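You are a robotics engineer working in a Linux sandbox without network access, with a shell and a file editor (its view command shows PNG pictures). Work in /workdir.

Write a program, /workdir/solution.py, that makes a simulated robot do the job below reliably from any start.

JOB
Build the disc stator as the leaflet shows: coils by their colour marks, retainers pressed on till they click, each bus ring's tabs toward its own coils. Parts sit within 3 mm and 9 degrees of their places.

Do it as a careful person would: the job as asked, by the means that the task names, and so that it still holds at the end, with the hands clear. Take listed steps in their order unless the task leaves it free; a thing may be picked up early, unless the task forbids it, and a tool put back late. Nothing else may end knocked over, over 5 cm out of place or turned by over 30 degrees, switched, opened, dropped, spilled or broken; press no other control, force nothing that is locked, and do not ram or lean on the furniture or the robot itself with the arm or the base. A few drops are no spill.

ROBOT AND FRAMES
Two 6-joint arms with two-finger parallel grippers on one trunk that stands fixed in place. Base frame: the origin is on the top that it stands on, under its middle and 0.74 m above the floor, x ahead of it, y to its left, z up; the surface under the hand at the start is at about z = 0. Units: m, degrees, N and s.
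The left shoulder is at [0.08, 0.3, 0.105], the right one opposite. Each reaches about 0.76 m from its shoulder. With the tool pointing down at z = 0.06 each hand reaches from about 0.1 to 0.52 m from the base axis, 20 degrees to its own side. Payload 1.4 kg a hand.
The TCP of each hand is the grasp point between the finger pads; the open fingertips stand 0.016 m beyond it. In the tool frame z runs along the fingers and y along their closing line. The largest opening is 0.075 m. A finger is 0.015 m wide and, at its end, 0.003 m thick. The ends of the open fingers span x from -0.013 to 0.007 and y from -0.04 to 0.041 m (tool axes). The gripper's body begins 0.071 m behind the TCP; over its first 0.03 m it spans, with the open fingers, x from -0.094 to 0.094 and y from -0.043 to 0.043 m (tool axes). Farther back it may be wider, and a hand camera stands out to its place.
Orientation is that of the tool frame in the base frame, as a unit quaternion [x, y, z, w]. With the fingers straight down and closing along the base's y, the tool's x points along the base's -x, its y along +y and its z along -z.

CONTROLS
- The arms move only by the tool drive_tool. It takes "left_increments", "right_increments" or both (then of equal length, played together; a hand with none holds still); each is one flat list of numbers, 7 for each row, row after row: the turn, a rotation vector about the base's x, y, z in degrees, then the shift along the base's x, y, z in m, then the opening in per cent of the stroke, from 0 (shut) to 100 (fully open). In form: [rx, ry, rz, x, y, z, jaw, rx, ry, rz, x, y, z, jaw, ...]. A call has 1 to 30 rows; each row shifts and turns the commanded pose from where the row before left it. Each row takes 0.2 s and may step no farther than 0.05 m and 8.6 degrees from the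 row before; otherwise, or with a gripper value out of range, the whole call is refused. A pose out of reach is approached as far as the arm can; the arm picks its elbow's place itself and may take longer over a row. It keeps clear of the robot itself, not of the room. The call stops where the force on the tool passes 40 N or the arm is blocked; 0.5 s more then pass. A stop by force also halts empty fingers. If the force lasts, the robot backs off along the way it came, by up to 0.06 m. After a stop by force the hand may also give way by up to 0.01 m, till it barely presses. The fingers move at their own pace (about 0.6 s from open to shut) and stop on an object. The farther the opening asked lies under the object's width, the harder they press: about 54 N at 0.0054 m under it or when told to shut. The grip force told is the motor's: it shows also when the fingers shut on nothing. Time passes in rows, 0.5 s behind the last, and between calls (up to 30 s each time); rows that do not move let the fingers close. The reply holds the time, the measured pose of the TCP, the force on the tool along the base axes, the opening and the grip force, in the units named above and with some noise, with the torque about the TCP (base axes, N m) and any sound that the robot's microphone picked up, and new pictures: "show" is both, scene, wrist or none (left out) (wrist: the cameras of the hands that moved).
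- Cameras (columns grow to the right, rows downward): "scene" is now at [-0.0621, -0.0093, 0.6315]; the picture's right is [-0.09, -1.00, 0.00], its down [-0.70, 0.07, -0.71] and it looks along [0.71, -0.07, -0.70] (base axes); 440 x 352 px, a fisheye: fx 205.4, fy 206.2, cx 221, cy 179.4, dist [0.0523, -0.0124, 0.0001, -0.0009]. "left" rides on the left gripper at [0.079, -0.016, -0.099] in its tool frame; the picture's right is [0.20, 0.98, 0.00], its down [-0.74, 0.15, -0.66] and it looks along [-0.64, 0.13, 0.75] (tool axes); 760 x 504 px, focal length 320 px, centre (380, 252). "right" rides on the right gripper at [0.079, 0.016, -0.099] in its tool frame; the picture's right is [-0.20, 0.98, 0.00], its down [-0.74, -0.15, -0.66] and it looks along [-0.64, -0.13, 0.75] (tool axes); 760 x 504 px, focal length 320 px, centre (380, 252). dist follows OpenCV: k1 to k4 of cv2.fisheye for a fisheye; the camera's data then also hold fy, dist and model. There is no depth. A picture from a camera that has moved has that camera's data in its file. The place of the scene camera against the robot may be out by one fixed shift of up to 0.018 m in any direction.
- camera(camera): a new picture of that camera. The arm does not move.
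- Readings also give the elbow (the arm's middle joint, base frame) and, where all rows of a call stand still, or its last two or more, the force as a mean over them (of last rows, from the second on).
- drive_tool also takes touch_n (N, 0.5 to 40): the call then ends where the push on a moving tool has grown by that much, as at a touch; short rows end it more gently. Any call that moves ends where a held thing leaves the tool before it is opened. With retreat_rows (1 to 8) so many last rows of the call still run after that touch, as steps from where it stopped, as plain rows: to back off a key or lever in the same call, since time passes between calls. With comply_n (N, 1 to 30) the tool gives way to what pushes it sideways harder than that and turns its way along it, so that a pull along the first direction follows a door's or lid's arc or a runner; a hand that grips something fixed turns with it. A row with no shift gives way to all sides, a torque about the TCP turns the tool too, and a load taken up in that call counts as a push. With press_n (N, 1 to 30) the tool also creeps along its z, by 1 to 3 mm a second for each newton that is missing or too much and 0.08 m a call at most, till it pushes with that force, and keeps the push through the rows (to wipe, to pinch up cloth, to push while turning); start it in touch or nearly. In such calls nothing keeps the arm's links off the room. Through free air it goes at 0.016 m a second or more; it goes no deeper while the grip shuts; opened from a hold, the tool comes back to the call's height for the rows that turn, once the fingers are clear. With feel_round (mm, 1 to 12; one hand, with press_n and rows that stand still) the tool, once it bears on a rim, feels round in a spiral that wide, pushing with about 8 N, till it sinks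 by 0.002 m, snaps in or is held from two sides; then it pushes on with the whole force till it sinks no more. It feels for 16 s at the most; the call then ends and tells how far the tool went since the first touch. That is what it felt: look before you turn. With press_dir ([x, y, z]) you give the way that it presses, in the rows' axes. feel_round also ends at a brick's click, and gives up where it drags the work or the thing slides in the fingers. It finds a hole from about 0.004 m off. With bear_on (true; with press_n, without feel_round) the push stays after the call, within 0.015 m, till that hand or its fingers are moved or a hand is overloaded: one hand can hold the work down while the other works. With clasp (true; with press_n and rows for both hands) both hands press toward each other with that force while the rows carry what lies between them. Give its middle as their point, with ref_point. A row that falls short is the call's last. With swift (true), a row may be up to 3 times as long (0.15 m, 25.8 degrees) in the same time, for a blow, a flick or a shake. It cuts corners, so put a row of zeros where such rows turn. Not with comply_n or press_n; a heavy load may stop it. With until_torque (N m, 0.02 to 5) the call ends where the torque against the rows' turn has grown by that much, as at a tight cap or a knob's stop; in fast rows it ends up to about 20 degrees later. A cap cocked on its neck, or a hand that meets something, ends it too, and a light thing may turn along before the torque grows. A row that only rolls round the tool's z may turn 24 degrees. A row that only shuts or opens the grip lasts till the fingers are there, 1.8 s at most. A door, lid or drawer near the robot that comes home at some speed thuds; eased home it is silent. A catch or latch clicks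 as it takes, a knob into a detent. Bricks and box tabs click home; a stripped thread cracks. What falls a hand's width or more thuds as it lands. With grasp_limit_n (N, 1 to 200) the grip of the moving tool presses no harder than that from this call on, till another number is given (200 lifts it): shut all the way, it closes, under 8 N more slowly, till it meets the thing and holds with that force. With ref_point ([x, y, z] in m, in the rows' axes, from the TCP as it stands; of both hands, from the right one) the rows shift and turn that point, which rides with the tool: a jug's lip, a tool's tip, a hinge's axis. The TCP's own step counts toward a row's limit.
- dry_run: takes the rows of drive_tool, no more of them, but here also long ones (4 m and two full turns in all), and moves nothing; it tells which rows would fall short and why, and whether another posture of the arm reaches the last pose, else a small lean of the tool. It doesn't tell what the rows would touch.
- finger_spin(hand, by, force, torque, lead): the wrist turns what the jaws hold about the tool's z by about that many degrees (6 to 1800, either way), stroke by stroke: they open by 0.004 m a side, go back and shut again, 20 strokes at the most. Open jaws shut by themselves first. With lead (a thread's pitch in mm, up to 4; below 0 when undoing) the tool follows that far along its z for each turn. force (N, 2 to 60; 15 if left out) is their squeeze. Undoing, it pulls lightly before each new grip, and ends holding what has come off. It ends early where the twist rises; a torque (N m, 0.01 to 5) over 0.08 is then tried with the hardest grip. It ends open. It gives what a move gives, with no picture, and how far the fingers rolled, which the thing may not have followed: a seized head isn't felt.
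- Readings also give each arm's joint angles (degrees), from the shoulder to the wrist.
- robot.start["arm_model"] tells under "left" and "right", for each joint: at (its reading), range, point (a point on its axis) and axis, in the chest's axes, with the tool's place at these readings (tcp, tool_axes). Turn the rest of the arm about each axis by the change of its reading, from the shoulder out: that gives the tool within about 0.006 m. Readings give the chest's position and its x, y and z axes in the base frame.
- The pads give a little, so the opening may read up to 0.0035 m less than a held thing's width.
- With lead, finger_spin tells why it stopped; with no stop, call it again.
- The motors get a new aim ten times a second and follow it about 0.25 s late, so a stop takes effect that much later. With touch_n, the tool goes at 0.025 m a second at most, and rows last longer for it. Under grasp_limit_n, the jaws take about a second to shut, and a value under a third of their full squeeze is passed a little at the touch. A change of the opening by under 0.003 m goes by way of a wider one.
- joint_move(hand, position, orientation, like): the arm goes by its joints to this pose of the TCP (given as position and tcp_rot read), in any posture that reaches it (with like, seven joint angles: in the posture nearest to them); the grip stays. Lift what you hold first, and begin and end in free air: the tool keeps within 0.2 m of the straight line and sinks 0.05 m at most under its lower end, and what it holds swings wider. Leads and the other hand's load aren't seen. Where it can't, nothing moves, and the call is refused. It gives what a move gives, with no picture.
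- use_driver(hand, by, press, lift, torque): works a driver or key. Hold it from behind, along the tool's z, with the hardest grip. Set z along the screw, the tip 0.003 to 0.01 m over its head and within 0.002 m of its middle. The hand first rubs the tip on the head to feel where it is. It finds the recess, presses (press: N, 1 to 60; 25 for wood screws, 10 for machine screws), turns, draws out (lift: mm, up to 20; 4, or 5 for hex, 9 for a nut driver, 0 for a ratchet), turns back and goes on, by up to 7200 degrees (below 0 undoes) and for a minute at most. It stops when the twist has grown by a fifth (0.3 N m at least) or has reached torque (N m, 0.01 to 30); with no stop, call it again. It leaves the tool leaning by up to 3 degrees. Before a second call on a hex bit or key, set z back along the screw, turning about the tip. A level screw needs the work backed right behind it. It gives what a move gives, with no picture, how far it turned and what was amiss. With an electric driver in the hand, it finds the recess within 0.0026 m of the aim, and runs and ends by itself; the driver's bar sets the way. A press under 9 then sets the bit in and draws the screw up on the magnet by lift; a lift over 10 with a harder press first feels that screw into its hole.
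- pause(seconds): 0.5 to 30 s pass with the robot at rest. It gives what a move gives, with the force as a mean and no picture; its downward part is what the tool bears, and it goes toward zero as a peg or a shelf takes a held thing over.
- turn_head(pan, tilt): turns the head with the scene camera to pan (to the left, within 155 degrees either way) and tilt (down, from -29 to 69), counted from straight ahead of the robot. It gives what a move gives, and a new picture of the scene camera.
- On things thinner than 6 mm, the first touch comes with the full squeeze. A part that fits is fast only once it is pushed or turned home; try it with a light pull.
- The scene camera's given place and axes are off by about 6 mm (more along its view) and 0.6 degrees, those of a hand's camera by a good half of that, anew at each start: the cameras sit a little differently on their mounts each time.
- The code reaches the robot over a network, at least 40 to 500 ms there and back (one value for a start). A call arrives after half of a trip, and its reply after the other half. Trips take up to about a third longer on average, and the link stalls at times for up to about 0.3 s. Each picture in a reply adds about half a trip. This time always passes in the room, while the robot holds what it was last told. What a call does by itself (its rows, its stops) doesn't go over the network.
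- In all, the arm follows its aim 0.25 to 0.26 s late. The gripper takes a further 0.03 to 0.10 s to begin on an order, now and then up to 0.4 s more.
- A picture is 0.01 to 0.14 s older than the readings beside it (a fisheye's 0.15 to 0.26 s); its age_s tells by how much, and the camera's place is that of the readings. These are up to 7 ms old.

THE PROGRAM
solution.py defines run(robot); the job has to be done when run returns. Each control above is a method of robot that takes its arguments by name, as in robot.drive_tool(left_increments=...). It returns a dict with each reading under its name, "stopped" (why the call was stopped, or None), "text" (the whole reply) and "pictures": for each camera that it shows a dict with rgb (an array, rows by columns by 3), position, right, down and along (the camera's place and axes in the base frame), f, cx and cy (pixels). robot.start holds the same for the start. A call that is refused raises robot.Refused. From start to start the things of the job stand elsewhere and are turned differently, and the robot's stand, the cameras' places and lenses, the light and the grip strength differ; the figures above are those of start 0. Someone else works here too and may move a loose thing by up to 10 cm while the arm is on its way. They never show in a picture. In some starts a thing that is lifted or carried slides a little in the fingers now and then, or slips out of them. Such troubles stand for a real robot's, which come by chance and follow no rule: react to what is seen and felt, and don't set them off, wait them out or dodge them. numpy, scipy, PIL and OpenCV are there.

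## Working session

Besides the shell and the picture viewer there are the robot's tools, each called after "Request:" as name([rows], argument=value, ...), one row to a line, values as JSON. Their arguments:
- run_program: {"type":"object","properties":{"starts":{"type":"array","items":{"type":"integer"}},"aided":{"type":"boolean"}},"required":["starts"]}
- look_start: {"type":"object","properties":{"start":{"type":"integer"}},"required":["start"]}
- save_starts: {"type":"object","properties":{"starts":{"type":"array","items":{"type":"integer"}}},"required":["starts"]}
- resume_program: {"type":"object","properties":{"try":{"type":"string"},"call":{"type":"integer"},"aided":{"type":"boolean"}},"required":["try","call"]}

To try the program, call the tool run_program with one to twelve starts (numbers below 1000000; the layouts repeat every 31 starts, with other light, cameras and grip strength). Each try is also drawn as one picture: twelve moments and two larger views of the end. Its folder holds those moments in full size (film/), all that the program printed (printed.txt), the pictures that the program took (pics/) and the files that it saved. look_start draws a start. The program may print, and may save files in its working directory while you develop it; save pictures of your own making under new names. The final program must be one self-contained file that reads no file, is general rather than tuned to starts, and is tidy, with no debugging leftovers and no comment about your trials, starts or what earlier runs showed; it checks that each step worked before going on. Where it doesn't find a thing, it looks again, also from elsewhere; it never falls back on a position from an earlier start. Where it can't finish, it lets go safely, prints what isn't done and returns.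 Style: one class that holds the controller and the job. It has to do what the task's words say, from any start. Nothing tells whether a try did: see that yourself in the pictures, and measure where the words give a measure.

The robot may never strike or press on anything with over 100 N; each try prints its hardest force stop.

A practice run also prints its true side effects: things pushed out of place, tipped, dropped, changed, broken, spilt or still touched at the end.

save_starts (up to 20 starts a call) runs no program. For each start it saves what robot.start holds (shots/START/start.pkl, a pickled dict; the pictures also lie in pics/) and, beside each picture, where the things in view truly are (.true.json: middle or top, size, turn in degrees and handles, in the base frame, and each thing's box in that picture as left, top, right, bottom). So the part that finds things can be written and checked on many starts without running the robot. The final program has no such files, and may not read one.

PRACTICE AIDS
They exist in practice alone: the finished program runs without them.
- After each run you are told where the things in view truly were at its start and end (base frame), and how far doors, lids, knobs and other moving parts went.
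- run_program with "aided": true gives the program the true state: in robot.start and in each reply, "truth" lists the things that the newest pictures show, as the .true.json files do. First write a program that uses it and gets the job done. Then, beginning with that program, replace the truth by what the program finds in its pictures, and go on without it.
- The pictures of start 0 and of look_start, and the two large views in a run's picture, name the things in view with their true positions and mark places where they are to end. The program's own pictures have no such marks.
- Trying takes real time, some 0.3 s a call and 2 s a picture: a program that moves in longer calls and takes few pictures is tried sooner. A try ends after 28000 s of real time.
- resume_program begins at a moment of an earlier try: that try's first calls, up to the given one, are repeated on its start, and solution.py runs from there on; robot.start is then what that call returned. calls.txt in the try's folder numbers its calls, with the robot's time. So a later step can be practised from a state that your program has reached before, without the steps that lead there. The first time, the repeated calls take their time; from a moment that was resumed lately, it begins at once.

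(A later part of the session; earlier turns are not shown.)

View /workdir/view/a.png

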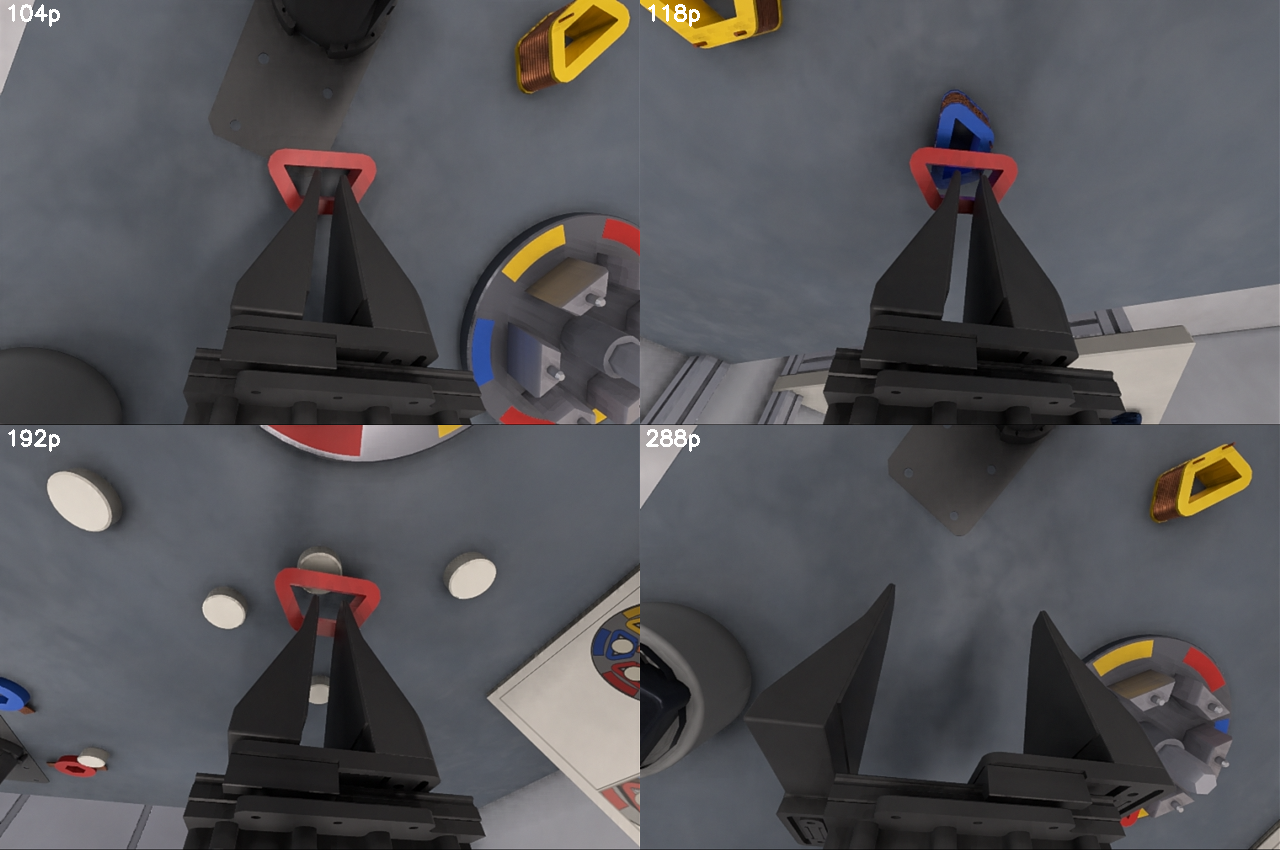

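```bash
cd /workdir/runs; grep -v "yoke \[" 038_start7/dbg.txt | sed 's/stops so far: 1, the hardest at 43 N//' | grep -v "{} F.* $" | awk '/#82[0-9] /{f=1} f' | cut -c1-210 | grep -v "^    [a-z]" | head -150
```

```text
  #820 refind [ 139.1 -253.9   14.7    6.3    0. ] tool [ 148.4 -261.2   61.1 -144.2  141.5] cpu 0.2
  #822 {'touch_n': 10} F [0.2, -0.5, 0.3] z 0.033 w 0.0394 
  #823 refind [ 138.5 -252.7   10.     6.4    0.5] tool [ 142.9 -249.8   30.7 -143.8  142.1] cpu 0.2
  #824 {'touch_n': 12} F [0.7, 0.3, 1.0] z 0.026 w 0.0394 
  #825 refind [ 138.8 -253.1    9.5    6.5    0.5] tool [ 143.3 -249.9   23.5 -144.1  141.6] cpu 0.2
  #828 held [ 0.13  0.15  0.02 -0.16  0.09 -0.02] 0.79 46 w 0.0269 
#828 set down
  spot [140.   10.    5.9 -44.1   0. ] -> [140.   10.    5.9 -44.1   0. ] pitch -38 cost 1.1 cpu 1.6
  #832 held [ -0.47  -1.88  -8.18  15.67 -26.69   1.58] 0.82 66 w 0.0269 
Planning afresh for a retainer: it has shifted in the fingers.
#832 set down
  spot [140.   10.   12.1 -45.4  30. ] -> [140.   10.    5.9 -41.8   0. ] pitch -39 cost 2.0 cpu 1.5
  #836 held [-0.05 -0.05 -0.07 -0.    0.06  0.02] 0.81 66 w 0.0269 
  #837 {'touch_n': 8} F [-0.9, -0.4, 0.4] z 0.0597 w 0.0269 
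  #838 {'touch_n': 4} F [-0.7, 0.0, 0.0] z 0.0324 w 0.0269  | stopped in row 18 (right hand): TOUCH
#846 t=1289.4 choose left retainer [140.8  10.8   9.3 -41.6   0.7] pitch 0 w 0.028 cost 0.9 cpu 0.3
  #848 refind [143.    9.9  10.2 -41.4   0.9] tool [138.7  12.7  60.6 138.5 179.6] cpu 0.1
  #850 {'touch_n': 10} F [-1.0, 0.3, -0.2] z 0.0239 w 0.0399 
  #851 refind [142.9  10.9  10.4 -41.2   0.8] tool [142.8  12.   25.2 138.9 178.8] cpu 0.1
  #854 held [-0.01  0.31 -0.19  0.03 -0.17 -0.07] 0.96 69 w 0.0265 
#854 insert left seat [ -25.6  -44.3   40.2 -120.     0. ] held [  -0.9   -0.3   15.1 -180.   179.4]
  #856 held [ 0.06  0.04 -0.05  0.07 -0.12 -0.09] 0.97 70 w 0.0265 
  #857 {'touch_n': 12} F [-0.1, 0.2, 0.9] z 0.0644 w 0.0265 
  #858 held [-0.03 -0.01  0.03  0.08 -0.12 -0.06] 0.90 66 w 0.0265 
  #859 {'touch_n': 12} F [0.6, -0.8, 1.5] z 0.0626 w 0.0265 
  #860 held [ 0.09 -0.   -0.03  0.08 -0.19  0.01] 0.96 69 w 0.0265 
  #861 {'touch_n': 6} F [1.0, 0.0, 1.1] z 0.0535 w 0.0265 heard: snap |  | stopped in row 7 (left hand): TOUCH
  #864 CHECK -0.15 0.93 88 [ 0.19 -0.13 -0.15 -0.17 -0.74  0.1 ] clicked
  #864 press home
    #867 {'touch_n': 8} F [-0.5, 0.1, 0.4] z 0.0624 w 0.0  | stopped in row 8 (left hand): TOUCH
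  #870 CHECK -0.30 0.95 90 [ 0.14 -0.02 -0.3   0.13 -0.78  0.09] clicked
Fitted a retainer.
#870 NO HOLD
#871 DRAG retainer [144.3 803.3  54.6 -27.   89.2] ('left', '[ 140.9  794.2   30.9 -135.   160. ]', 'pitch 20', array([166.66, 540.87])) cpu 0.6
    #873 notice cpu 0.6 -retainer[144.3 803.3  54.6 -27.   89.2]
Planning afresh for a retainer: it is no longer as it lay.
#873 look [ 144.3  803.3   13.9 -117.    90. ] 0 retainer
  #876 notice cpu 1.0 +unknown thing[148.6 842.8  16.    0.    0. ]
survey
  #878 look [126.5 545.2  12.    0.    0. ] 0 None
  #881 look [ 538.  -529.6   12.     0.     0. ] 0 None
leaflet [550.  163.2   0.    0.    0. ] 
#885 look [545.3 224.9  16.    0.    0. ] 0 retainer
  #889 notice cpu 0.0 -unknown thing[545.3 224.9  16.    0.    0. ]
#889 look [148.6 842.8  16.    0.    0. ] 0 retainer
#892 look [319.6 179.9   0.9  89.9   0.2] 0 retainer
  #895 notice cpu 2.2
#895 look [ 144.3  803.3   13.9 -117.    90. ] 0 retainer
  #898 notice cpu 0.0 -unknown thing[145.9 845.   16.    0.    0. ]
#898 look [545.3 224.9  16.    0.    0. ] 80 retainer
#901 look [148.6 842.8  16.    0.    0. ] 80 retainer
  #904 notice cpu 1.0 +unknown thing[246.7 843.1  16.    0.    0. ]
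#904 look [319.6 179.9   0.9  89.9   0.2] 80 retainer
#907 look [ 144.3  803.3   13.9 -117.    90. ] 80 retainer
  #910 notice cpu 1.0 -unknown thing[246.7 843.1  16.    0.    0. ] +unknown thing[219.1 846.   16.    0.    0. ]
#910 look [545.3 224.9  16.    0.    0. ] -80 retainer
#913 look [148.6 842.8  16.    0.    0. ] -80 retainer
  #916 notice cpu 0.0 -unknown thing[219.1 846.   16.    0.    0. ]
#916 look [319.6 179.9   0.9  89.9   0.2] -80 retainer
#919 look [ 144.3  803.3   13.9 -117.    90. ] -80 retainer
#922 look [289.8 492.9   0.   40.    0. ] 0 retainer
#925 look [ 289.8 -492.7    0.   -40.     0. ] 0 retainer
#929 look [360.  300.1   0.    0.    0. ] 0 retainer
#933 look [ 360.  -299.9    0.     0.     0. ] 0 retainer
#937 look [137.6 589.9   0.   75.    0. ] 0 retainer
  #941 notice cpu 0.8 +retainer[145.9 823.7  15.6  -2.5  35.1]
#942 t=1444.0 choose left retainer [145.9 823.7  15.6  -2.5  35.1] pitch 24 w 0.028 cost 28.4 cpu 0.2
    #944 notice cpu 1.1 -retainer[145.9 823.7  15.6  -2.5  35.1]
Planning afresh for a retainer: it is no longer as it lay.
#944 look [145.9 823.7  15.6  -2.5  35.1] 0 retainer
  #947 notice cpu 2.1 +unknown thing[ 78.3 865.4  16.    0.    0. ] +unknown thing[137.9 844.3  16.    0.    0. ]
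survey
  #949 look [ 652.  -555.3   12.     0.     0. ] 0 None
leaflet [544.5 170.5   0.   -0.1   0. ] 
#952 look [ 78.3 865.4  16.    0.    0. ] 0 retainer
  #956 notice cpu 0.0 -unknown thing[ 78.3 865.4  16.    0.    0. ] -unknown thing[137.9 844.3  16.    0.    0. ]
#956 look [137.9 844.3  16.    0.    0. ] 0 retainer
#959 look [319.7 180.6  -1.2  90.    0.5] 0 retainer
  #962 notice cpu 2.1
#962 look [145.9 823.7  15.6  -2.5  35.1] 0 retainer
  #965 notice cpu 2.1 +unknown thing[ 79.5 865.5  16.    0.    0. ] +retainer[138.7 818.8  35.8 132.3  89. ]
#965 NO HOLD
#966 DRAG retainer [138.7 818.8  35.8 132.3  89. ] ('left', '[144.1 810.8  30.9 150.  160. ]', 'pitch -20', array([175.35, 542.01])) cpu 0.7
    #968 notice cpu 0.9 -unknown thing[ 79.5 865.5  16.    0.    0. ] -retainer[138.7 818.8  35.8 132.3  89. ]
Planning afresh for a retainer: it is no longer as it lay.
#968 look [ 138.7  818.8   13.9 -137.7   90. ] 0 retainer
  #971 notice cpu 1.1 +unknown thing[ 74.  865.9  16.    0.    0. ]
survey
leaflet [547.1 173.1   0.    0.3   0. ] 
#973 look [ 74.  865.9  16.    0.    0. ] 0 retainer
  #976 notice cpu 0.0 -unknown thing[ 74.  865.9  16.    0.    0. ]
#976 look [320.  180.8   0.2  89.9   0.1] 0 retainer
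  #979 notice cpu 2.1
#979 look [ 138.7  818.8   13.9 -137.7   90. ] 0 retainer
  #982 notice cpu 1.1 +unknown thing[ 75.2 865.6  16.    0.    0. ]
#982 look [ 74.  865.9  16.    0.    0. ] 80 retainer
  #985 notice cpu 1.1 -unknown thing[ 75.2 865.6  16.    0.    0. ] +unknown thing[221.1 847.7  16.    0.    0. ]
#985 look [320.  180.8   0.2  89.9   0.1] 80 retainer
#988 look [ 138.7  818.8   13.9 -137.7   90. ] 80 retainer
#991 look [ 74.  865.9  16.    0.    0. ] -80 retainer
#994 look [320.  180.8   0.2  89.9   0.1] -80 retainer
  #997 notice cpu 2.2
#997 look [ 138.7  818.8   13.9 -137.7   90. ] -80 retainer
  #1000 notice cpu 0.0 -unknown thing[219.  847.7  16.    0.    0. ]
#1000 look [289.8 492.9   0.   40.    0. ] 0 retainer
#1003 look [ 289.8 -492.7    0.   -40.     0. ] 0 retainer
#1007 look [360.  300.1   0.    0.    0. ] 0 retainer
#1011 look [ 360.  -299.9    0.     0.     0. ] 0 retainer
#1015 look [137.6 589.9   0.   75.    0. ] 0 retainer
#1019 look [ 137.6 -589.7    0.   -75.     0. ] 0 retainer
#1023 look [289.8 107.3   0.  -40.    0. ] 0 retainer
#1027 look [ 289.8 -107.1    0.    40.     0. ] 0 retainer
#1031 look [112.1   4.7   0.  -80.    0. ] 0 retainer
#1035 look [112.1  -4.5   0.   80.    0. ] 0 retainer
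#1038 look [404.7 589.4   0.   40.    0. ] 0 retainer
#1041 look [ 404.7 -589.2    0.   -40.     0. ] 0 retainer
#1045 look [510.  300.1   0.    0.    0. ] 0 retainer
#1049 look [ 510.  -299.9    0.     0.     0. ] 0 retainer
  #1053 notice cpu 1.3 +unknown thing[ 578.8 -485.4   16.     0.     0. ] +unknown thing[ 519.  -471.2   16.     0.     0. ]
#1053 look [176.5 734.8   0.   75.    0. ] 0 retainer
  #1057 notice cpu 1.1 +retainer[154.4 822.9  31.5 -85.2  89.7]
#1057 NO HOLD
#1058 DRAG retainer [154.4 822.9  31.5 -85.2  89.7] ('left', '[ 153.3  812.3   30.9 -105.   160. ]', 'pitch 20', array([168.88, 539.44])) cpu 0.6
    #1060 notice cpu 1.6 -retainer[154.4 822.9  31.5 -85.2  89.7] +unknown thing[144.8 843.2  16.    0.    0. ]
Planning afresh for a retainer: it is no longer as it lay.
#1060 look [154.4 822.9  13.9 -85.   90. ] 0 retainer
  #1063 notice cpu 2.1 -unknown thing[144.8 843.2  16.    0.    0. ] +unknown thing[ 87.  863.6  16.    0.    0. ] +retainer[140.8 825.   29.6 -91.1  89. ]
#1063 NO HOLD
#1064 DRAG retainer [140.8 825.   29.6 -91.1  89. ] ('left', '[142.8 814.5  30.9 -75.  160. ]', 'pitch 20', array([171.97, 539.46])) cpu 0.7
    #1066 notice cpu 1.7 -unknown thing[ 87.  863.6  16.    0.    0. ] -retainer[140.8 825.   29.6 -91.1  89. ] +unknown thing[180.8 846.1  16.    0.    0. ]
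Planning afresh for a retainer: it is no longer as it lay.
#1066 look [140.8 825.   13.9 -89.4  90. ] 0 retainer
  #1069 notice cpu 1.1 -unknown thing[180.8 846.1  16.    0.    0. ] +unknown thing[ 76.2 865.4  16.    0.    0. ]
survey
  #1071 look [ 614.2 -566.1   12.     0.     0. ] 0 None
    #1074 notice cpu 0.1 -unknown thing[ 578.8 -485.4   16.     0.     0. ] -unknown thing[ 519.  -471.2   16.     0.     0. ]
leaflet [550.1 173.    0.    0.1   0. ] 
#1074 look [ 76.2 865.4  16.    0.    0. ] 0 retainer
  #1078 notice cpu 0.0 -unknown thing[ 76.2 865.4  16.    0.    0. ]
#1078 look [320.8 179.6   0.5  89.9   0.4] 0 retainer
  #1081 notice cpu 2.1
#1081 look [140.8 825.   13.9 -89.4  90. ] 0 retainer
  #1084 notice cpu 2.1 +unknown thing[ 77.2 865.   16.    0.    0. ] +retainer[137.8 821.6  32.7 -60.7  89.3]
#1084 NO HOLD
#1085 DRAG retainer [137.8 821.6  32.7 -60.7  89.3] ('left', '[142.3 812.5  30.9 135.  160. ]', 'pitch -20', array([174.49, 540.88])) cpu 0.7
    #1087 notice cpu 0.8 -retainer[137.8 821.6  32.7 -60.7  89.3]
Planning afresh for a retainer: it is no longer as it lay.
#1087 look [ 137.8  821.6   13.9 -150.7   90. ] 0 retainer
survey
  #1092 look [ 512.6 -605.1   12.     0.     0. ] 0 None
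```

```bash
cd /workdir; grep -n "heard: thud\|notice.*-retainer\|+retainer" runs/038_start7/dbg.txt | sed 's/stops so far: 1, the hardest at 43 N//' | cut -c1-220 | sed -n 1,40p; python3 dev/show.py 038_start7 0 221p 227p 873p 941p 2>&1 | tail -4
```

```text
23:    #54 notice cpu 0.3 +red bus ring[ 404.1 -163.7    7.9  116.3    0.8] +retainer[443.7  59.4   6.9  -0.4   1.4] +retainer[389.5 -81.9   6.9  -0.9   1.1]
25:    #57 notice cpu 0.2 +retainer[297.  -14.   10.3   4.6   1.2] +retainer[347.6  33.6  13.6   6.6   1.1]
27:    #60 notice cpu 0.6 +blue bus ring[ 111.1 -173.9   11.9  122.7    0.9] +retainer[219.9  32.8  12.1  -7.3   1.2] +retainer[166.3 -90.   10.3   2.3   1. ]
92:    #181 notice cpu 0.2 +retainer[ 165.6 -282.4   15.4    6.4    0.1]
131:  #224 {} F [-0.1, 0.3, 0.1] z 0.0195 w 0.0397 heard: thud | 
134:    #227 notice cpu 1.5 -retainer[ 107.9 -467.5   10.3  106.1    0.1]
161:    #256 notice cpu 0.3 +retainer[ 138.4 -253.9   15.2    6.6    0.2]
589:  #621 notice cpu 1.3 +retainer[357.   96.6  20.1   9.1  50.7]
593:    #627 notice cpu 2.0 -retainer[357.   96.6  20.1   9.1  50.7]
617:  #642 notice cpu 1.1 -unknown thing[158.8 844.2  16.    0.    0. ] +retainer[144.3 803.3  54.6 -27.   89.2]
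864:    #873 notice cpu 0.6 -retainer[144.3 803.3  54.6 -27.   89.2]
927:  #941 notice cpu 0.8 +retainer[145.9 823.7  15.6  -2.5  35.1]
930:    #944 notice cpu 1.1 -retainer[145.9 823.7  15.6  -2.5  35.1]
956:  #965 notice cpu 2.1 +unknown thing[ 79.5 865.5  16.    0.    0. ] +retainer[138.7 818.8  35.8 132.3  89. ]
960:    #968 notice cpu 0.9 -unknown thing[ 79.5 865.5  16.    0.    0. ] -retainer[138.7 818.8  35.8 132.3  89. ]
1039:  #1057 notice cpu 1.1 +retainer[154.4 822.9  31.5 -85.2  89.7]
1043:    #1060 notice cpu 1.6 -retainer[154.4 822.9  31.5 -85.2  89.7] +unknown thing[144.8 843.2  16.    0.    0. ]
1047:  #1063 notice cpu 2.1 -unknown thing[144.8 843.2  16.    0.    0. ] +unknown thing[ 87.  863.6  16.    0.    0. ] +retainer[140.8 825.   29.6 -91.1  89. ]
1051:    #1066 notice cpu 1.7 -unknown thing[ 87.  863.6  16.    0.    0. ] -retainer[140.8 825.   29.6 -91.1  89. ] +unknown thing[180.8 846.1  16.    0.    0. ]
1075:  #1084 notice cpu 2.1 +unknown thing[ 77.2 865.   16.    0.    0. ] +retainer[137.8 821.6  32.7 -60.7  89.3]
1079:    #1087 notice cpu 0.8 -retainer[137.8 821.6  32.7 -60.7  89.3]
221p [('retainer', 0.9, 62), ('red bus ring', 1.0, 83), ('retainer', 0.46, 43)]
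227p [('retainer', 0.43, 46)]
873p []
941p [('retainer', 0.7, 75), ('retainer', 0.52, 41)]
```

View /workdir/view/a.png

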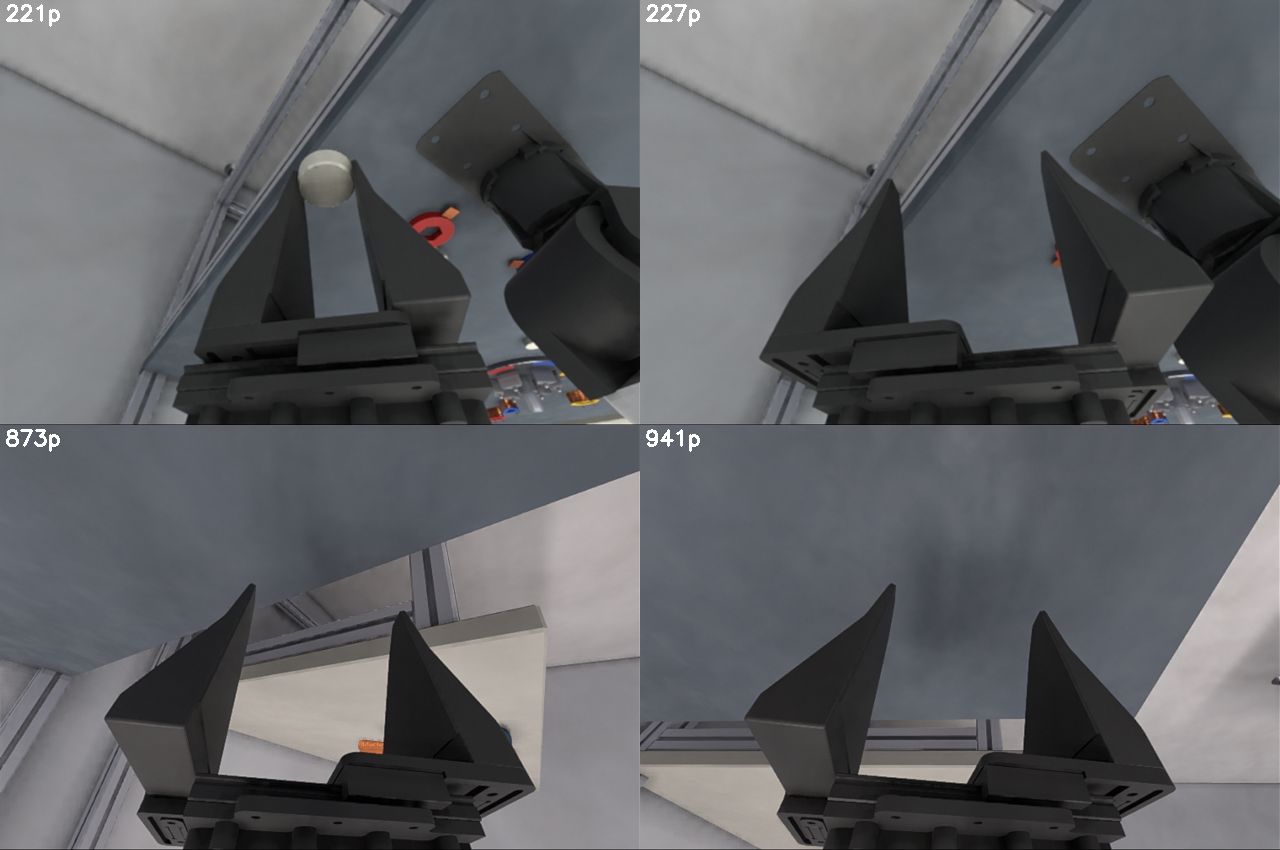

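```bash
cd /workdir/runs; for s in 0 2 3; do echo "=== $s"; awk '/CORNERED/{f=1} f' 038_start$s/dbg.txt | grep -A7 "DRAG" | grep -v "yoke \[\|DRY\|^--" | cut -c1-200 | head -70; done
```

```text
=== 0
#311 DRAG yellow coil [113.5 212.5  14.6 121.5   0.4] ('left', '[124.  196.1  27.5 120.  150. ]', 'pitch -30', array([180.46, 113.63])) cpu 3.0
  #313 refind [115.8 211.5  16.  120.9   0.4] tool [140.3 171.1  81.4 120.3 150.3] cpu 0.3
  #315 {'touch_n': 4} F [-0.3, 0.0, 0.6] z 0.0437 w 0.0002 stopped in row 20 (left hand): TOUCH
    #319 notice cpu 0.5 +unknown thing[130.1 201.1  16.    0.    0. ]
#319 look [170.  130.   11.6 121.5   0. ] 0 yellow coil
#322 CHECK inf 0.00 0 [-0.09 -0.16 -3.64  0.34 -0.13 -0.16] 
  #322 notice cpu 0.2 -unknown thing[130.1 201.1  16.    0.    0. ]
#369 DRAG yellow coil [115.1 211.4  13.7 120.8   0.3] ('left', '[127.  201.9  28.6 180.  160. ]', 'pitch -20', array([181.87, 120.52])) cpu 2.3
  #371 refind [113.3 214.1  15.1 121.    0.1] tool [149.2 201.9  86.3 180.  159.7] cpu 0.2
  #373 {'touch_n': 4} F [-0.6, 0.2, -0.4] z 0.0489 w 0.0001 stopped in row 18 (left hand): TOUCH
    #377 notice cpu 0.3 +yellow coil[115.7 207.9  15.8 120.3   0.4]
#394 DRAG yellow coil [115.7 207.9  15.8 120.3   0.4] ('left', '[124.8 193.8  28.6 135.  160. ]', 'pitch -20', array([179.01,  85.91])) cpu 2.2
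  #396 refind [116.4 209.3  15.7 120.4   0. ] tool [137.6 178.5  85.2 134.9 159.7] cpu 0.1
  #398 {'touch_n': 4} F [-0.2, -0.8, 0.0] z 0.0443 w 0.0001 stopped in row 20 (left hand): TOUCH
#402 look [170.  100.   11.6 120.3   0. ] 0 yellow coil
#405 CHECK inf 0.00 0 [0. 0. 0. 0. 0. 0.] 
survey
  #407 look [119.3 209.6  12.    0.    0. ] 0 None
  #407 look [ 270.8 -562.3   12.     0.     0. ] 0 None
#430 DRAG yellow coil [116.  206.7  14.8 120.5   0.6] ('left', '[123.2 188.8  27.5 105.  150. ]', 'pitch -30', array([177.24,  82.06])) cpu 1.9
  #432 refind [115.6 209.5  16.2 120.2   0.6] tool [129.2 159.   78.1 104.2 149.8] cpu 0.1
  #434 {'touch_n': 4} F [0.6, -0.4, -0.5] z 0.043 w 0.0 stopped in row 20 (left hand): TOUCH
    #438 notice cpu 0.7 -retainer[191.3  16.1   6.6   2.8   0.5]
#438 look [170.  100.   11.6 120.5   0. ] 0 yellow coil
#441 CHECK inf 0.00 0 [0. 0. 0. 0. 0. 0.] 
  #441 notice cpu 0.2 +retainer[210.7 -27.8   5.7   1.1   0.3]
survey
#478 DRAG yellow coil [115.7 207.8  15.4 120.5   2.7] ('left', '[122.9 189.9  27.5 105.  150. ]', 'pitch -30', array([177.22,  82.05])) cpu 2.3
  #480 refind [115.4 211.7  16.2 120.3   0.6] tool [130.2 159.7  79.6 104.6 150. ] cpu 0.1
  #482 {'touch_n': 4} F [-0.1, 0.4, -0.2] z 0.0439 w 0.0001 stopped in row 21 (left hand): TOUCH
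#486 look [170.  100.   11.6 120.5   0. ] 0 yellow coil
#489 CHECK inf 0.00 0 [0. 0. 0. 0. 0. 0.] 
survey
  #491 look [117.1 213.4  12.    0.    0. ] 0 None
leaflet [561.2  77.3   0.    5.    0. ] 
#526 DRAG yellow coil [114.6 211.1  14.3 120.6   0.4] ('left', '[125.1 194.8  27.5 120.  150. ]', 'pitch -30', array([180.45, 113.62])) cpu 2.2
  #528 refind [113.9 214.6  16.1 120.4   0.3] tool [138.5 168.8  81.  119.7 150.3] cpu 0.2
  #530 {'touch_n': 4} F [0.1, 0.2, 0.4] z 0.043 w 0.0003 stopped in row 21 (left hand): TOUCH
    #534 notice cpu 0.4 +unknown thing[127.3 203.7  16.    0.    0. ]
#534 look [170.  130.   11.6 120.6   0. ] 0 yellow coil
#537 CHECK inf 0.38 3 [-0.13 -0.22 -5.19  0.48 -0.2  -0.2 ] 
  #537 notice cpu 0.2 -unknown thing[127.3 203.7  16.    0.    0. ]
#570 DRAG yellow coil [113.7 214.3  13.8 120.4   0.5] ('left', '[125.5 204.8  28.6 180.  160. ]', 'pitch -20', array([181.83, 120.49])) cpu 2.0
  #572 refind [111.7 217.1  14.9 120.9   0.1] tool [147.3 204.7  87.  179.9 159.7] cpu 0.1
  #574 {'touch_n': 4} F [-0.3, 0.9, 0.6] z 0.0485 w 0.0 stopped in row 19 (left hand): TOUCH
    #578 notice cpu 0.3 +yellow coil[112.  215.9  15.4 120.5   0.6]
#581 NO HOLD
#589 DRAG yellow coil [112.  215.9  15.4 120.5   0.6] ('left', '[123.9 206.4  28.6 180.  160. ]', 'pitch -20', array([181.87, 120.52])) cpu 2.0
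  #591 refind [111.6 216.9  14.7 120.9   0.1] tool [ 141.7  203.2   85.8 -179.8  159.4] cpu 0.1
  #593 {'touch_n': 4} F [0.2, 1.0, -0.8] z 0.0491 w 0.0 stopped in row 18 (left hand): TOUCH
    #597 notice cpu 0.3 +yellow coil[122.7 197.9  15.2 124.1   0.4]
#610 DRAG yellow coil [122.7 197.9  15.2 124.1   0.4] ('left', '[127.7 187.6  29.6 180.  180. ]', 'pitch -0', array([174.98,  89.7 ])) cpu 2.1
  #612 refind [124.1 196.5  14.3 124.4   0.3] tool [ 125.1  188.4   91.1 -179.7  179.5] cpu 0.1
  #614 {'touch_n': 4} F [-0.3, -0.4, 1.2] z 0.0418 w 0.0 stopped in row 20 (left hand): TOUCH
    #618 notice cpu 0.3 +yellow coil[164.3 117.2  14.6 120.9   0.5]
#619 t=892.1 choose left yellow coil [164.3 117.2  14.6 120.9   0.5] pitch -0 w 0.033 cost 1.0 cpu 0.1
  #621 refind [164.6 117.3  14.3 121.3   0.4] tool [ 160.8  118.4   68.5 -149.3  179.9] cpu 0.2
  #624 refind [162.9 116.9  14.5 120.9   0.3] tool [ 164.7  116.2   30.7 -148.6  179.8] cpu 0.2
  #626 refind [163.2 116.8  14.4 120.8   0.5] tool [ 161.   117.4   29.4 -149.   179.6] cpu 0.7
=== 2
#367 DRAG blue coil [ 144.2  303.    13.  -163.     1. ] ('left', '[ 157.   308.9   28.6 -105.   160. ]', 'pitch -20', array([272.84, 315.98])) cpu 1.2
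  #368 {} F [-0.5, 0.3, -0.2] z 0.1051 w 0.0748 stops so far: 1 | stopped in row 25 (left hand): the arm was blocked (arm near the robot's body); the commanded pose is now the measured one
  #369 {} F [-0.9, -0.6, 0.8] z 0.1053 w 0.0748 stops so far: 1
Planning afresh for a blue coil: the arm was held up on its way.
#369 NO HOLD
#371 DRAG blue coil [ 144.2  303.    13.  -163.     1. ] ('left', '[ 157.7  311.4   27.5 -105.   150. ]', 'pitch -30', array([273.49, 318.42])) cpu 1.2
  #372 {} F [1.3, 1.0, 0.2] z 0.0922 w 0.0748 stops so far: 1
  #373 refind [ 143.3  298.1   15.1 -162.8    0.2] tool [ 168.8  339.9   78.7 -104.4  149.8] cpu 0.1
  #374 {} F [1.1, -0.1, -0.2] z 0.092 w 0.0 stops so far: 1
  #375 {'touch_n': 4} F [0.0, 0.0, -0.3] z 0.0596 w 0.0 stops so far: 1 | stopped in row 21 (left hand): TOUCH
  #376 {'press_n': 3, 'press_dir': [0, 0, -1]} F [-3.1, 0.6, 2.5] z 0.0285 w 0.0 stops so far: 1
  #377 {} F [-0.6, 0.8, -1.0] z 0.0603 w 0.0 stops so far: 1
  #378 {} F [0.0, 1.0, 0.0] z 0.061 w 0.075 stops so far: 1
#384 DRAG blue coil [ 156.1  294.9   15.6 -167.9    0.9] ('left', '[ 170.2  298.    28.6 -120.   160. ]', 'pitch -20', array([274.06, 283.11])) cpu 1.3
  #385 {} F [1.0, -0.8, -0.5] z 0.0963 w 0.075 stops so far: 1
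  #386 refind [ 154.   294.7   15.2 -168.1    0.2] tool [ 181.2  314.8   86.6 -119.5  159.6] cpu 0.1
  #387 {} F [-0.3, -0.8, -0.6] z 0.0959 w 0.0 stops so far: 1
  #388 {'touch_n': 4} F [-0.6, 0.2, -0.5] z 0.0534 w 0.0 stops so far: 1 | stopped in row 20 (left hand): TOUCH
  #389 {'press_n': 3, 'press_dir': [0, 0, -1]} F [-2.1, 0.3, 1.4] z 0.0262 w 0.0 stops so far: 1
  #390 {} F [-0.5, 0.2, -1.1] z 0.0619 w 0.0 stops so far: 1
  #391 {} F [0.2, 0.0, -1.1] z 0.0629 w 0.075 stops so far: 1
#677 DRAG retainer [ 149.1 -359.8    7.9    4.1    1.5] ('right', '[ 160.  -365.    21.8  135.   150. ]', 'pitch -30', array([ 270.92, -355.19])) cpu 1.0
  #678 {} F [1.6, -0.9, 0.3] z 0.0707 w 0.0748 stops so far: 1
  #679 refind [ 149.2 -359.7   10.     4.7    1.4] tool [ 180.1 -385.8   73.9  134.6  149.7] cpu 0.7
  #680 {} F [-0.6, 0.1, -0.4] z 0.0707 w 0.0 stops so far: 1
  #681 {'touch_n': 4} F [0.4, -1.1, -0.2] z 0.0288 w 0.0 stops so far: 1 | stopped in row 22 (right hand): TOUCH
  #682 {'press_n': 3, 'press_dir': [0, 0, -1]} F [-3.7, -1.5, 5.7] z 0.0145 w 0.0 stops so far: 1
  #683 {} F [-0.1, -0.9, -0.4] z 0.0439 w 0.0 stops so far: 1
  #684 {} F [0.4, -0.8, -0.1] z 0.0447 w 0.0746 stops so far: 1
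#787 DRAG yellow bus ring [  62.8 -413.3    8.8  144.2    2.3] ('right', '[  78.  -416.7   19.8  120.   150. ]', 'pitch -30', array([ 275.14, -353.35])) cpu 1.1
  #788 {} F [0.2, -1.7, 0.0] z 0.0683 w 0.0749 stops so far: 1
    #789 notice cpu 1.2 +unknown thing[ 294.1 -555.9   16.     0.     0. ]
  #789 refind [  62.8 -411.6    8.9  144.2    0.9] tool [  91.6 -443.6   70.9  120.2  149.4] cpu 1.3
  #790 {} F [-0.6, 0.7, 0.0] z 0.068 w 0.0002 stops so far: 1
  #791 {'touch_n': 4} F [0.9, 0.7, -0.5] z 0.0268 w 0.0002 stops so far: 1 | stopped in row 22 (right hand): TOUCH
  #792 {'press_n': 3, 'press_dir': [0, 0, -1]} F [-0.6, -0.2, 2.5] z 0.0232 w 0.0002 stops so far: 1
  #793 {'press_n': 3, 'press_dir': [0, 0, -1]} F [-1.8, 0.5, 2.6] z 0.0226 w 0.0002 stops so far: 1
=== 3
#252 DRAG red coil [120.3 223.4  14.5 108.4   1.1] ('left', '[129.6 206.4  27.5 120.  150. ]', 'pitch -30', array([179.38, 112.97])) cpu 2.6
    #254 notice cpu 0.3 -unknown thing[467.5 194.1  16.    0.    0. ] +blue coil[460.7 187.4  17.4  91.4   1.6]
  #254 refind [121.7 222.5  15.8 108.1   0.5] tool [142.8 179.5  80.1 119.4 149.9] cpu 0.3
  #256 {'touch_n': 4} F [-0.4, 0.5, -0.5] z 0.0486 w 0.0001 stopped in row 20 (left hand): TOUCH
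#260 look [170.  130.   11.6 108.4   0. ] 0 red coil
#263 CHECK inf 0.46 6 [ 0.15 -0.08  0.53  0.01  0.05  0.51] 
survey
#296 DRAG red coil [120.9 223.2  13.9 108.4   0.3] ('right', '[133.2 209.1  27.5 150.  150. ]', 'pitch -30', array([182.26, 115.88])) cpu 1.9
  #298 refind [119.7 225.8  14.9 108.4   0.4] tool [161.1 191.4  82.1 150.1 150.4] cpu 0.1
  #300 {'touch_n': 4} F [-0.5, -2.6, 0.0] z 0.0528 w 0.0 stopped in row 22 (right hand): TOUCH
    #304 notice cpu 0.7 +unknown thing[135.4 209.4  16.    0.    0. ]
#304 look [170.  130.   11.6 108.4   0. ] 0 red coil
#308 CHECK inf 0.00 0 [0. 0. 0. 0. 0. 0.] 
  #308 notice cpu 0.8 +unknown thing[ 1.6 10.2 16.   0.   0. ]
#353 DRAG red coil [122.5 215.7  13.8 109.2   1.4] ('left', '[ 133.3  207.1   28.6 -165.   160. ]', 'pitch -20', array([180.83, 121.41])) cpu 2.0
  #355 refind [120.9 217.8  14.6 109.3   0.1] tool [ 153.4  210.1   84.6 -164.9  160.1] cpu 0.1
  #357 {'touch_n': 4} F [-0.3, 1.3, -0.8] z 0.0465 w 0.0 stopped in row 20 (left hand): TOUCH
    #361 notice cpu 0.7 +red coil[162.8 133.5  14.8 100.5   0.1]
#363 t=754.2 choose left red coil [162.8 133.5  14.8 100.5   0.1] pitch -0 w 0.033 cost 1.0 cpu 0.1
  #365 refind [165.5 131.5  14.8 100.5   1. ] tool [163.6 133.5  68.2  10.9 179.6] cpu 0.2
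  #368 refind [165.1 131.8  14.8 100.7   0.6] tool [166.1 130.2  31.   10.2 179.1] cpu 0.1
  #371 held [ 0.02 -0.83 -0.25  0.22 -0.11 -0.43] 0.86 66 w 0.0323 
```

```bash
cd /workdir/runs; for s in 0 4 5 6; do echo "=== $s"; grep -B4 -A1 "was blocked\|held up" 038_start$s/dbg.txt | grep -v "yoke \[" | cut -c1-250 | head -50; done
```

```text
=== 0
Fitted a retainer.
#868 DRY right hand would fall short: row 19 (row 19: the arm would meet the robot's body; short by 0.008 m and 0.0 degrees; another posture of the arm reaches the last pose)
#870 DRY  body; short by 0.004 m and 0.0 degrees; no clear posture reaches the last pose from here; it does with the tool turned by [-12.0, -3.0, 8.0] degrees about the base axes)
#870 t=1229.8 choose right retainer [ 157.5 -269.4    7.4  -13.9    1.2] pitch -16 w 0.028 cost 24.2 cpu 0.6
  #871 {} F [0.3, 0.1, -0.8] z 0.0732 w 0.0749 stops so far: 1 | stopped in row 15 (right hand): the arm was blocked (arm near the robot's body); the commanded pose is now the measured one
  #872 {} F [-0.7, -0.6, 1.0] z 0.0734 w 0.0749 stops so far: 1
Planning afresh for a retainer: the arm was held up on its way.
#873 DRY s body; short by 0.004 m and 0.0 degrees; no clear posture reaches the last pose from here; it does with the tool turned by [-14.0, 4.0, 0.0] degrees about the base axes)
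=== 4
  #217 CHECK -0.02 0.89 87 [-0.02 -0.32 -0.02  0.22  0.04  0.32] 
Fitted a red coil.
#218 DRY s body; short by 0.005 m and 0.0 degrees; no clear posture reaches the last pose from here; it does with the tool turned by [-12.0, 9.0, 4.0] degrees about the base axes)
#220 t=333.0 choose left red coil [ 145.9  354.7   16.  -126.4    0.1] pitch -38 w 0.033 cost 25.6 cpu 0.2
  #221 {} F [-0.6, 0.7, -0.4] z 0.0827 w 0.075 stops so far: 1 | stopped in row 18 (left hand): the arm was blocked (arm near the robot's body); the commanded pose is now the measured one
  #222 {} F [-0.9, -0.4, 0.6] z 0.0832 w 0.075 stops so far: 1
Planning afresh for a red coil: the arm was held up on its way.
#223 DRY s body; short by 0.012 m and 0.0 degrees; no clear posture reaches the last pose from here; it does with the tool turned by [-2.0, 15.0, 3.0] degrees about the base axes)
=== 5
  #212 CHECK -0.03 0.79 77 [-0.2   0.34 -0.03 -0.2   0.37  0.32] 
Fitted a red coil.
#213 t=321.5 choose left red coil [137.6 220.   16.6 135.4   0.1] pitch -30 w 0.033 cost 26.4 cpu 0.2
  #214 {} F [-0.9, -0.6, -0.6] z 0.0799 w 0.0751 stops so far: 1 | stopped in row 14 (left hand): the arm was blocked (arm near the robot's body); the commanded pose is now the measured one
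  #215 {} F [-1.1, -0.2, 0.3] z 0.0808 w 0.0751 stops so far: 1
Planning afresh for a red coil: the arm was held up on its way.
#216 DRY  body; short by 0.011 m and 0.0 degrees; no clear posture reaches the last pose from here; it does with the tool turned by [-11.0, 10.0, 0.0] degrees about the base axes)
--
  #400 CHECK -0.18 0.80 71 [ 0.22  0.24 -0.18  0.62  0.14  0.24] 
Fitted a blue coil.
#402 DRY  body; short by 0.006 m and 0.0 degrees; no clear posture reaches the last pose from here; it does with the tool turned by [-10.0, 11.0, 0.0] degrees about the base axes)
#402 t=557.6 choose left blue coil [153.9 372.6  14.5 -48.3   1.2] pitch -1 w 0.058 cost 21.2 cpu 0.1
  #403 {} F [-0.7, -0.6, -0.7] z 0.0725 w 0.0749 stops so far: 2 | stopped in row 15 (left hand): the arm was blocked (arm near the robot's body); the commanded pose is now the measured one
  #404 {} F [0.6, 0.0, -0.5] z 0.073 w 0.0749 stops so far: 2
Planning afresh for a blue coil: the arm was held up on its way.
#405 DRY  body; short by 0.006 m and 0.0 degrees; no clear posture reaches the last pose from here; it does with the tool turned by [-10.0, 11.0, 0.0] degrees about the base axes)
--
#610 DRY right hand would fall short: row 21 (row 21: the arm would meet the robot's body; short by 0.01 m and 0.0 degrees; another posture of the arm reaches the last pose)
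#612 DRY right hand would fall short: row 18 (row 18: the arm would meet the robot's body; short by 0.008 m and 0.0 degrees; another posture of the arm reaches the last pose)
#613 DRY s body; short by 0.012 m and 0.0 degrees; no clear posture reaches the last pose from here; it does with the tool turned by [-13.0, 7.0, 0.0] degrees about the base axes)
#614 t=774.0 choose right retainer [ 165.9 -315.     2.2    1.1    0.8] pitch -15 w 0.028 cost 17.0 cpu 1.6
  #615 {} F [-1.2, -0.4, 0.1] z 0.0698 w 0.0748 stops so far: 3 | stopped in row 17 (right hand): the arm was blocked (arm near the robot's body); the commanded pose is now the measured one
  #616 {} F [-1.8, 0.4, -1.1] z 0.0689 w 0.0748 stops so far: 3
Planning afresh for a retainer: the arm was held up on its way.
#617 DRY : row 16, 17, 18, 19, 20, 21, 22, 23, 24 (row 16: the arm would meet the robot's body; short by 0.027 m and 0.0 degrees; no clear posture reaches the last pose from here)
=== 6
  #255 CHECK -0.04 0.98 96 [ 0.02 -0.57 -0.04 -0.19  0.28  0.09] 
Fitted a red coil.
#256 t=430.9 choose left yellow coil [152.  250.2  14.4  -8.6   0.7] pitch -15 w 0.033 cost 17.2 cpu 0.3
  #257 {} F [-0.2, 0.2, -1.9] z 0.0739 w 0.0751 stops so far: 1 | stopped in row 20 (left hand): the arm was blocked (arm near the robot's body); the commanded pose is now the measured one
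  #258 {} F [-1.6, 1.2, -0.7] z 0.074 w 0.0751 stops so far: 1
Planning afresh for a yellow coil: the arm was held up on its way.
#259 DRY 's body; short by 0.006 m and 0.0 degrees; no clear posture reaches the last pose from here; it does with the tool turned by [2.0, 14.0, 4.0] degrees about the base axes)
--
  #307 {} F [-0.4, -0.3, -1.3] z 0.0719 w 0.0393 stops so far: 1
  #308 CHECK -0.24 0.83 83 [-0.57 -0.23 -0.24  0.47  0.88  0.51] 
Fitted a yellow coil.
#309 t=503.7 choose left yellow coil [152.  250.2  14.4  -8.6   0.7] pitch -15 w 0.033 cost 17.2 cpu 0.2
  #310 {} F [-0.2, 0.0, -0.5] z 0.0731 w 0.0751 stops so far: 2 | stopped in row 29 (left hand): the arm was blocked (arm near the robot's body); the commanded pose is now the measured one
  #311 {} F [-1.5, 1.1, -0.9] z 0.0736 w 0.0751 stops so far: 2
Planning afresh for a yellow coil: the arm was held up on its way.
#312 DRY 's body; short by 0.006 m and 0.0 degrees; no clear posture reaches the last pose from here; it does with the tool turned by [2.0, 14.0, 4.0] degrees about the base axes)
```

```bash
cd /workdir/runs; awk '/does not go onto/{f=1} f' 038_start4/dbg.txt | grep -v "yoke \[\|DRY" | sed 's/stops so far: [0-9]//' | grep -v "{} F.* $" | cut -c1-230 | head -70
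```

```text
Planning afresh for a yellow coil: it does not go onto its seat.
#414 insert left seat [25.6 44.3 23.7 60.   0. ] held [ -0.1  -1.9  15.4 -89.7 156. ]
  #416 held [-0.01 -0.    0.01  0.01  0.   -0.02] 0.99 79 w 0.0321 
  #417 {'touch_n': 12} F [1.0, 0.2, -0.8] z 0.0609 w 0.0321 
  #418 held [ 0.01  0.03  0.    0.03 -0.01 -0.  ] 0.97 78 w 0.0321 
  #419 {'touch_n': 12} F [0.9, -0.3, 1.3] z 0.0612 w 0.0321 
  #420 held [-0.01 -0.04  0.02 -0.02 -0.01 -0.  ] 0.97 78 w 0.0321 
  #421 {'touch_n': 6} F [0.9, -0.1, 2.2] z 0.0612 w 0.0321  | stopped in row 3 (left hand): TOUCH
  #422 held [ 0.02 -0.01 -0.02 -0.03 -0.05  0.02] 0.97 78 w 0.0321 
  #423 {'touch_n': 10} F [-0.3, 0.5, -2.1] z 0.0647 w 0.0321 
  #424 held [-0.   -0.01  0.01  0.02  0.02  0.  ] 0.97 78 w 0.0321 
  #425 {'touch_n': 12} F [0.8, -1.3, -0.1] z 0.0639 w 0.0321 
  #426 held [-0.01 -0.01  0.01 -0.    0.04 -0.04] 1.00 80 w 0.0321 
  #427 {'touch_n': 12} F [-0.8, -0.6, -0.6] z 0.0622 w 0.0321 
  #428 held [ 0.01  0.01  0.    0.02 -0.04  0.02] 0.97 78 w 0.0321 
  #429 {'touch_n': 12} F [1.0, -0.6, -1.2] z 0.0611 w 0.0321 
  #430 held [ 0.01  0.01 -0.01 -0.01 -0.03  0.  ] 0.97 78 w 0.0321 
  #431 {'touch_n': 12} F [-0.1, 0.6, -0.2] z 0.063 w 0.0321 
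  #432 held [-0.   -0.01  0.    0.   -0.    0.01] 0.99 79 w 0.0321 
  #433 {'touch_n': 6} F [-0.2, -0.3, -1.6] z 0.056 w 0.0321  | stopped in row 5 (left hand): TOUCH
  #434 held [ 0.01  0.   -0.    0.01  0.    0.02] 0.97 78 w 0.0321 
  #435 {'touch_n': 12} F [0.1, 2.4, 0.1] z 0.0365 w 0.0321  | stopped in row 11 (left hand): TOUCH
  #436 held [0.01 0.01 0.03 0.04 0.02 0.04] 0.85 68 w 0.0321 
  #439 CHECK -0.52 0.98 86 [-0.28 -0.31 -0.52  0.21  0.42  0.36] 
Fitted a yellow coil.
#446 t=643.0 choose right yellow coil [127.3 224.1  15.   49.2   1.4] pitch -44 w 0.033 cost 32.9 cpu 0.4
  #448 refind [131.5 223.7  15.3  49.    0.3] tool [132.  219.4  70.5 139.1 136.8] cpu 0.1
  #450 {'touch_n': 10} F [0.0, -4.2, 1.7] z 0.0725 w 0.0453  | stopped in row 4 (right hand): the force on the tool changed by as much as was asked (hand on the robot's body); the commanded pose now lies on the row's line, as far 
  #451 refind [130.1 224.2  14.6  49.1   0.3] tool [120.7 210.1  67.6 137.  129.8] cpu 0.1
  #452 {'touch_n': 12} F [-0.8, -2.4, 1.9] z 0.0729 w 0.0453  | stopped in row 22 (right hand): the force on the tool changed by as much as was asked (hand on the robot's body); the commanded pose now lies on the row's line, as fa
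  #453 refind [130.5 224.   14.8  48.9   0.3] tool [118.4 208.2  68.2 136.8 132.4] cpu 0.1
  #454 {'touch_n': 12} F [0.0, -0.1, 1.1] z 0.0727 w 0.0449  | stopped in row 20 (right hand): the force on the tool changed by as much as was asked (hand on the robot's body); the commanded pose now lies on the row's line, as far
  #455 refind [130.4 224.3  15.   49.    0.3] tool [117.6 207.3  68.  136.7 132.6] cpu 0.1
  #456 {'touch_n': 12} F [-0.5, -1.0, 1.5] z 0.0725 w 0.0449  | stopped in row 18 (right hand): the force on the tool changed by as much as was asked (hand on the robot's body); the commanded pose now lies on the row's line, as fa
  #457 refind [131.5 223.8  15.1  48.9   0.2] tool [117.8 206.   67.9 136.7 133.3] cpu 0.1
  #458 {'touch_n': 12} F [0.2, -0.7, 0.9] z 0.0721 w 0.0449  | stopped in row 19 (right hand): the force on the tool changed by as much as was asked (hand on the robot's body); the commanded pose now lies on the row's line, as far
  #459 refind [130.5 223.8  15.1  49.    0.3] tool [120.8 207.8  67.6 136.5 133.1] cpu 0.1
Planning afresh for a yellow coil: the fingers do not get around it.
#467 t=679.6 choose right yellow coil [130.5 223.8  15.1  49.    0.3] pitch -43 w 0.033 cost 47.8 cpu 0.4
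  #469 refind [129.4 223.4  14.7  49.2   0.2] tool [133.2 218.3  69.4 139.8 136.8] cpu 0.1
  #471 {'touch_n': 10} F [2.0, -3.5, 1.7] z 0.0703 w 0.0451  | stopped in row 4 (right hand): the force on the tool changed by as much as was asked (hand on the robot's body); the commanded pose now lies on the row's line, as far 
  #472 refind [129.  224.5  15.   49.2   0.4] tool [123.7 210.2  65.1 136.  131. ] cpu 0.1
  #473 {'touch_n': 12} F [2.2, -1.8, 2.3] z 0.0712 w 0.0449  | stopped in row 20 (right hand): the force on the tool changed by as much as was asked (hand on the robot's body); the commanded pose now lies on the row's line, as far
  #474 refind [129.3 223.9  15.1  49.1   0.3] tool [121.5 208.3  66.6 137.7 134.2] cpu 0.1
  #475 {'touch_n': 12} F [1.9, -0.9, 1.3] z 0.0706 w 0.0449  | stopped in row 15 (right hand): the force on the tool changed by as much as was asked (hand on the robot's body); the commanded pose now lies on the row's line, as far
  #476 refind [129.6 224.2  15.1  49.1   0.2] tool [120.  207.3  66.1 137.1 133.4] cpu 0.1
  #477 {'touch_n': 12} F [-0.5, 0.7, 0.9] z 0.0712 w 0.0449  | stopped in row 14 (right hand): the force on the tool changed by as much as was asked (hand on the robot's body); the commanded pose now lies on the row's line, as far
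  #478 refind [131.4 223.6  15.2  49.1   0.2] tool [121.  206.   66.8 137.2 134.8] cpu 0.1
  #479 {'touch_n': 12} F [0.5, -0.8, 1.1] z 0.0704 w 0.0449  | stopped in row 16 (right hand): the force on the tool changed by as much as was asked (hand on the robot's body); the commanded pose now lies on the row's line, as far
  #480 refind [130.6 223.8  15.1  49.1   0.2] tool [120.5 205.8  65.5 136.5 133.2] cpu 0.1
Planning afresh for a yellow coil: the fingers do not get around it.
#487 t=713.9 choose right yellow coil [130.6 223.8  15.1  49.1   0.2] pitch -38 w 0.033 cost 58.0 cpu 0.4
  #489 refind [131.4 223.6  15.3  49.1   0.2] tool [131.6 219.6  70.2 139.3 141.1] cpu 0.1
  #491 {'touch_n': 10} F [-0.3, -1.8, 0.9] z 0.0724 w 0.0451  | stopped in row 4 (right hand): the force on the tool changed by as much as was asked (hand on the robot's body); the commanded pose now lies on the row's line, as far
  #492 refind [130.  224.2  15.2  49.1   0.2] tool [121.2 210.5  68.2 137.  137.3] cpu 0.1
  #493 {'touch_n': 12} F [1.9, -1.2, 1.7] z 0.0724 w 0.0451  | stopped in row 20 (right hand): the force on the tool changed by as much as was asked (hand on the robot's body); the commanded pose now lies on the row's line, as far
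  #494 refind [129.6 224.2  15.6  49.1   0.2] tool [117.7 208.9  68.2 137.2 137.9] cpu 0.1
  #495 {'touch_n': 12} F [1.3, -0.4, 1.0] z 0.0725 w 0.0451  | stopped in row 18 (right hand): the force on the tool changed by as much as was asked (hand on the robot's body); the commanded pose now lies on the row's line, as far
  #496 refind [130.1 224.1  15.3  49.2   0.2] tool [116.9 207.   67.9 137.4 138.7] cpu 0.1
  #497 {'touch_n': 12} F [-0.5, -0.5, 1.3] z 0.0721 w 0.0451  | stopped in row 17 (right hand): the force on the tool changed by as much as was asked (hand on the robot's body); the commanded pose now lies on the row's line, as fa
  #498 refind [130.9 224.1  15.6  49.2   0.2] tool [117.3 206.1  67.9 137.4 139.2] cpu 0.1
  #499 {'touch_n': 12} F [0.2, -1.7, 0.9] z 0.0715 w 0.0451  | stopped in row 18 (right hand): the force on the tool changed by as much as was asked (hand on the robot's body); the commanded pose now lies on the row's line, as far
  #500 refind [130.7 223.9  15.4  49.    0.2] tool [116.8 205.   66.9 137.5 138.7] cpu 0.1
Planning afresh for a yellow coil: the fingers do not get around it.
#507 t=749.3 choose right yellow coil [130.7 223.9  15.4  49.    0.2] pitch -38 w 0.033 cost 73.1 cpu 0.4
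  #509 refind [131.7 223.7  15.5  49.    0.2] tool [133.7 220.4  70.6 139.3 141.6] cpu 0.1
  #511 {'touch_n': 10} F [2.8, 0.2, 4.3] z 0.0735 w 0.0452  | stopped in row 4 (right hand): the force on the tool changed by as much as was asked (hand on the robot's body); the commanded pose now lies on the row's line, as far a
  #512 refind [129.3 224.1  15.5  49.3   0.2] tool [127.  216.   69.3 137.9 137.7] cpu 0.1
  #513 {'touch_n': 12} F [2.3, 0.5, 2.1] z 0.0737 w 0.0452  | stopped in row 15 (right hand): the force on the tool changed by as much as was asked (hand on the robot's body); the commanded pose now lies on the row's line, as far 
  #514 refind [129.3 223.9  15.8  49.3   0.2] tool [126.6 215.6  69.9 138.4 138.9] cpu 0.1
```

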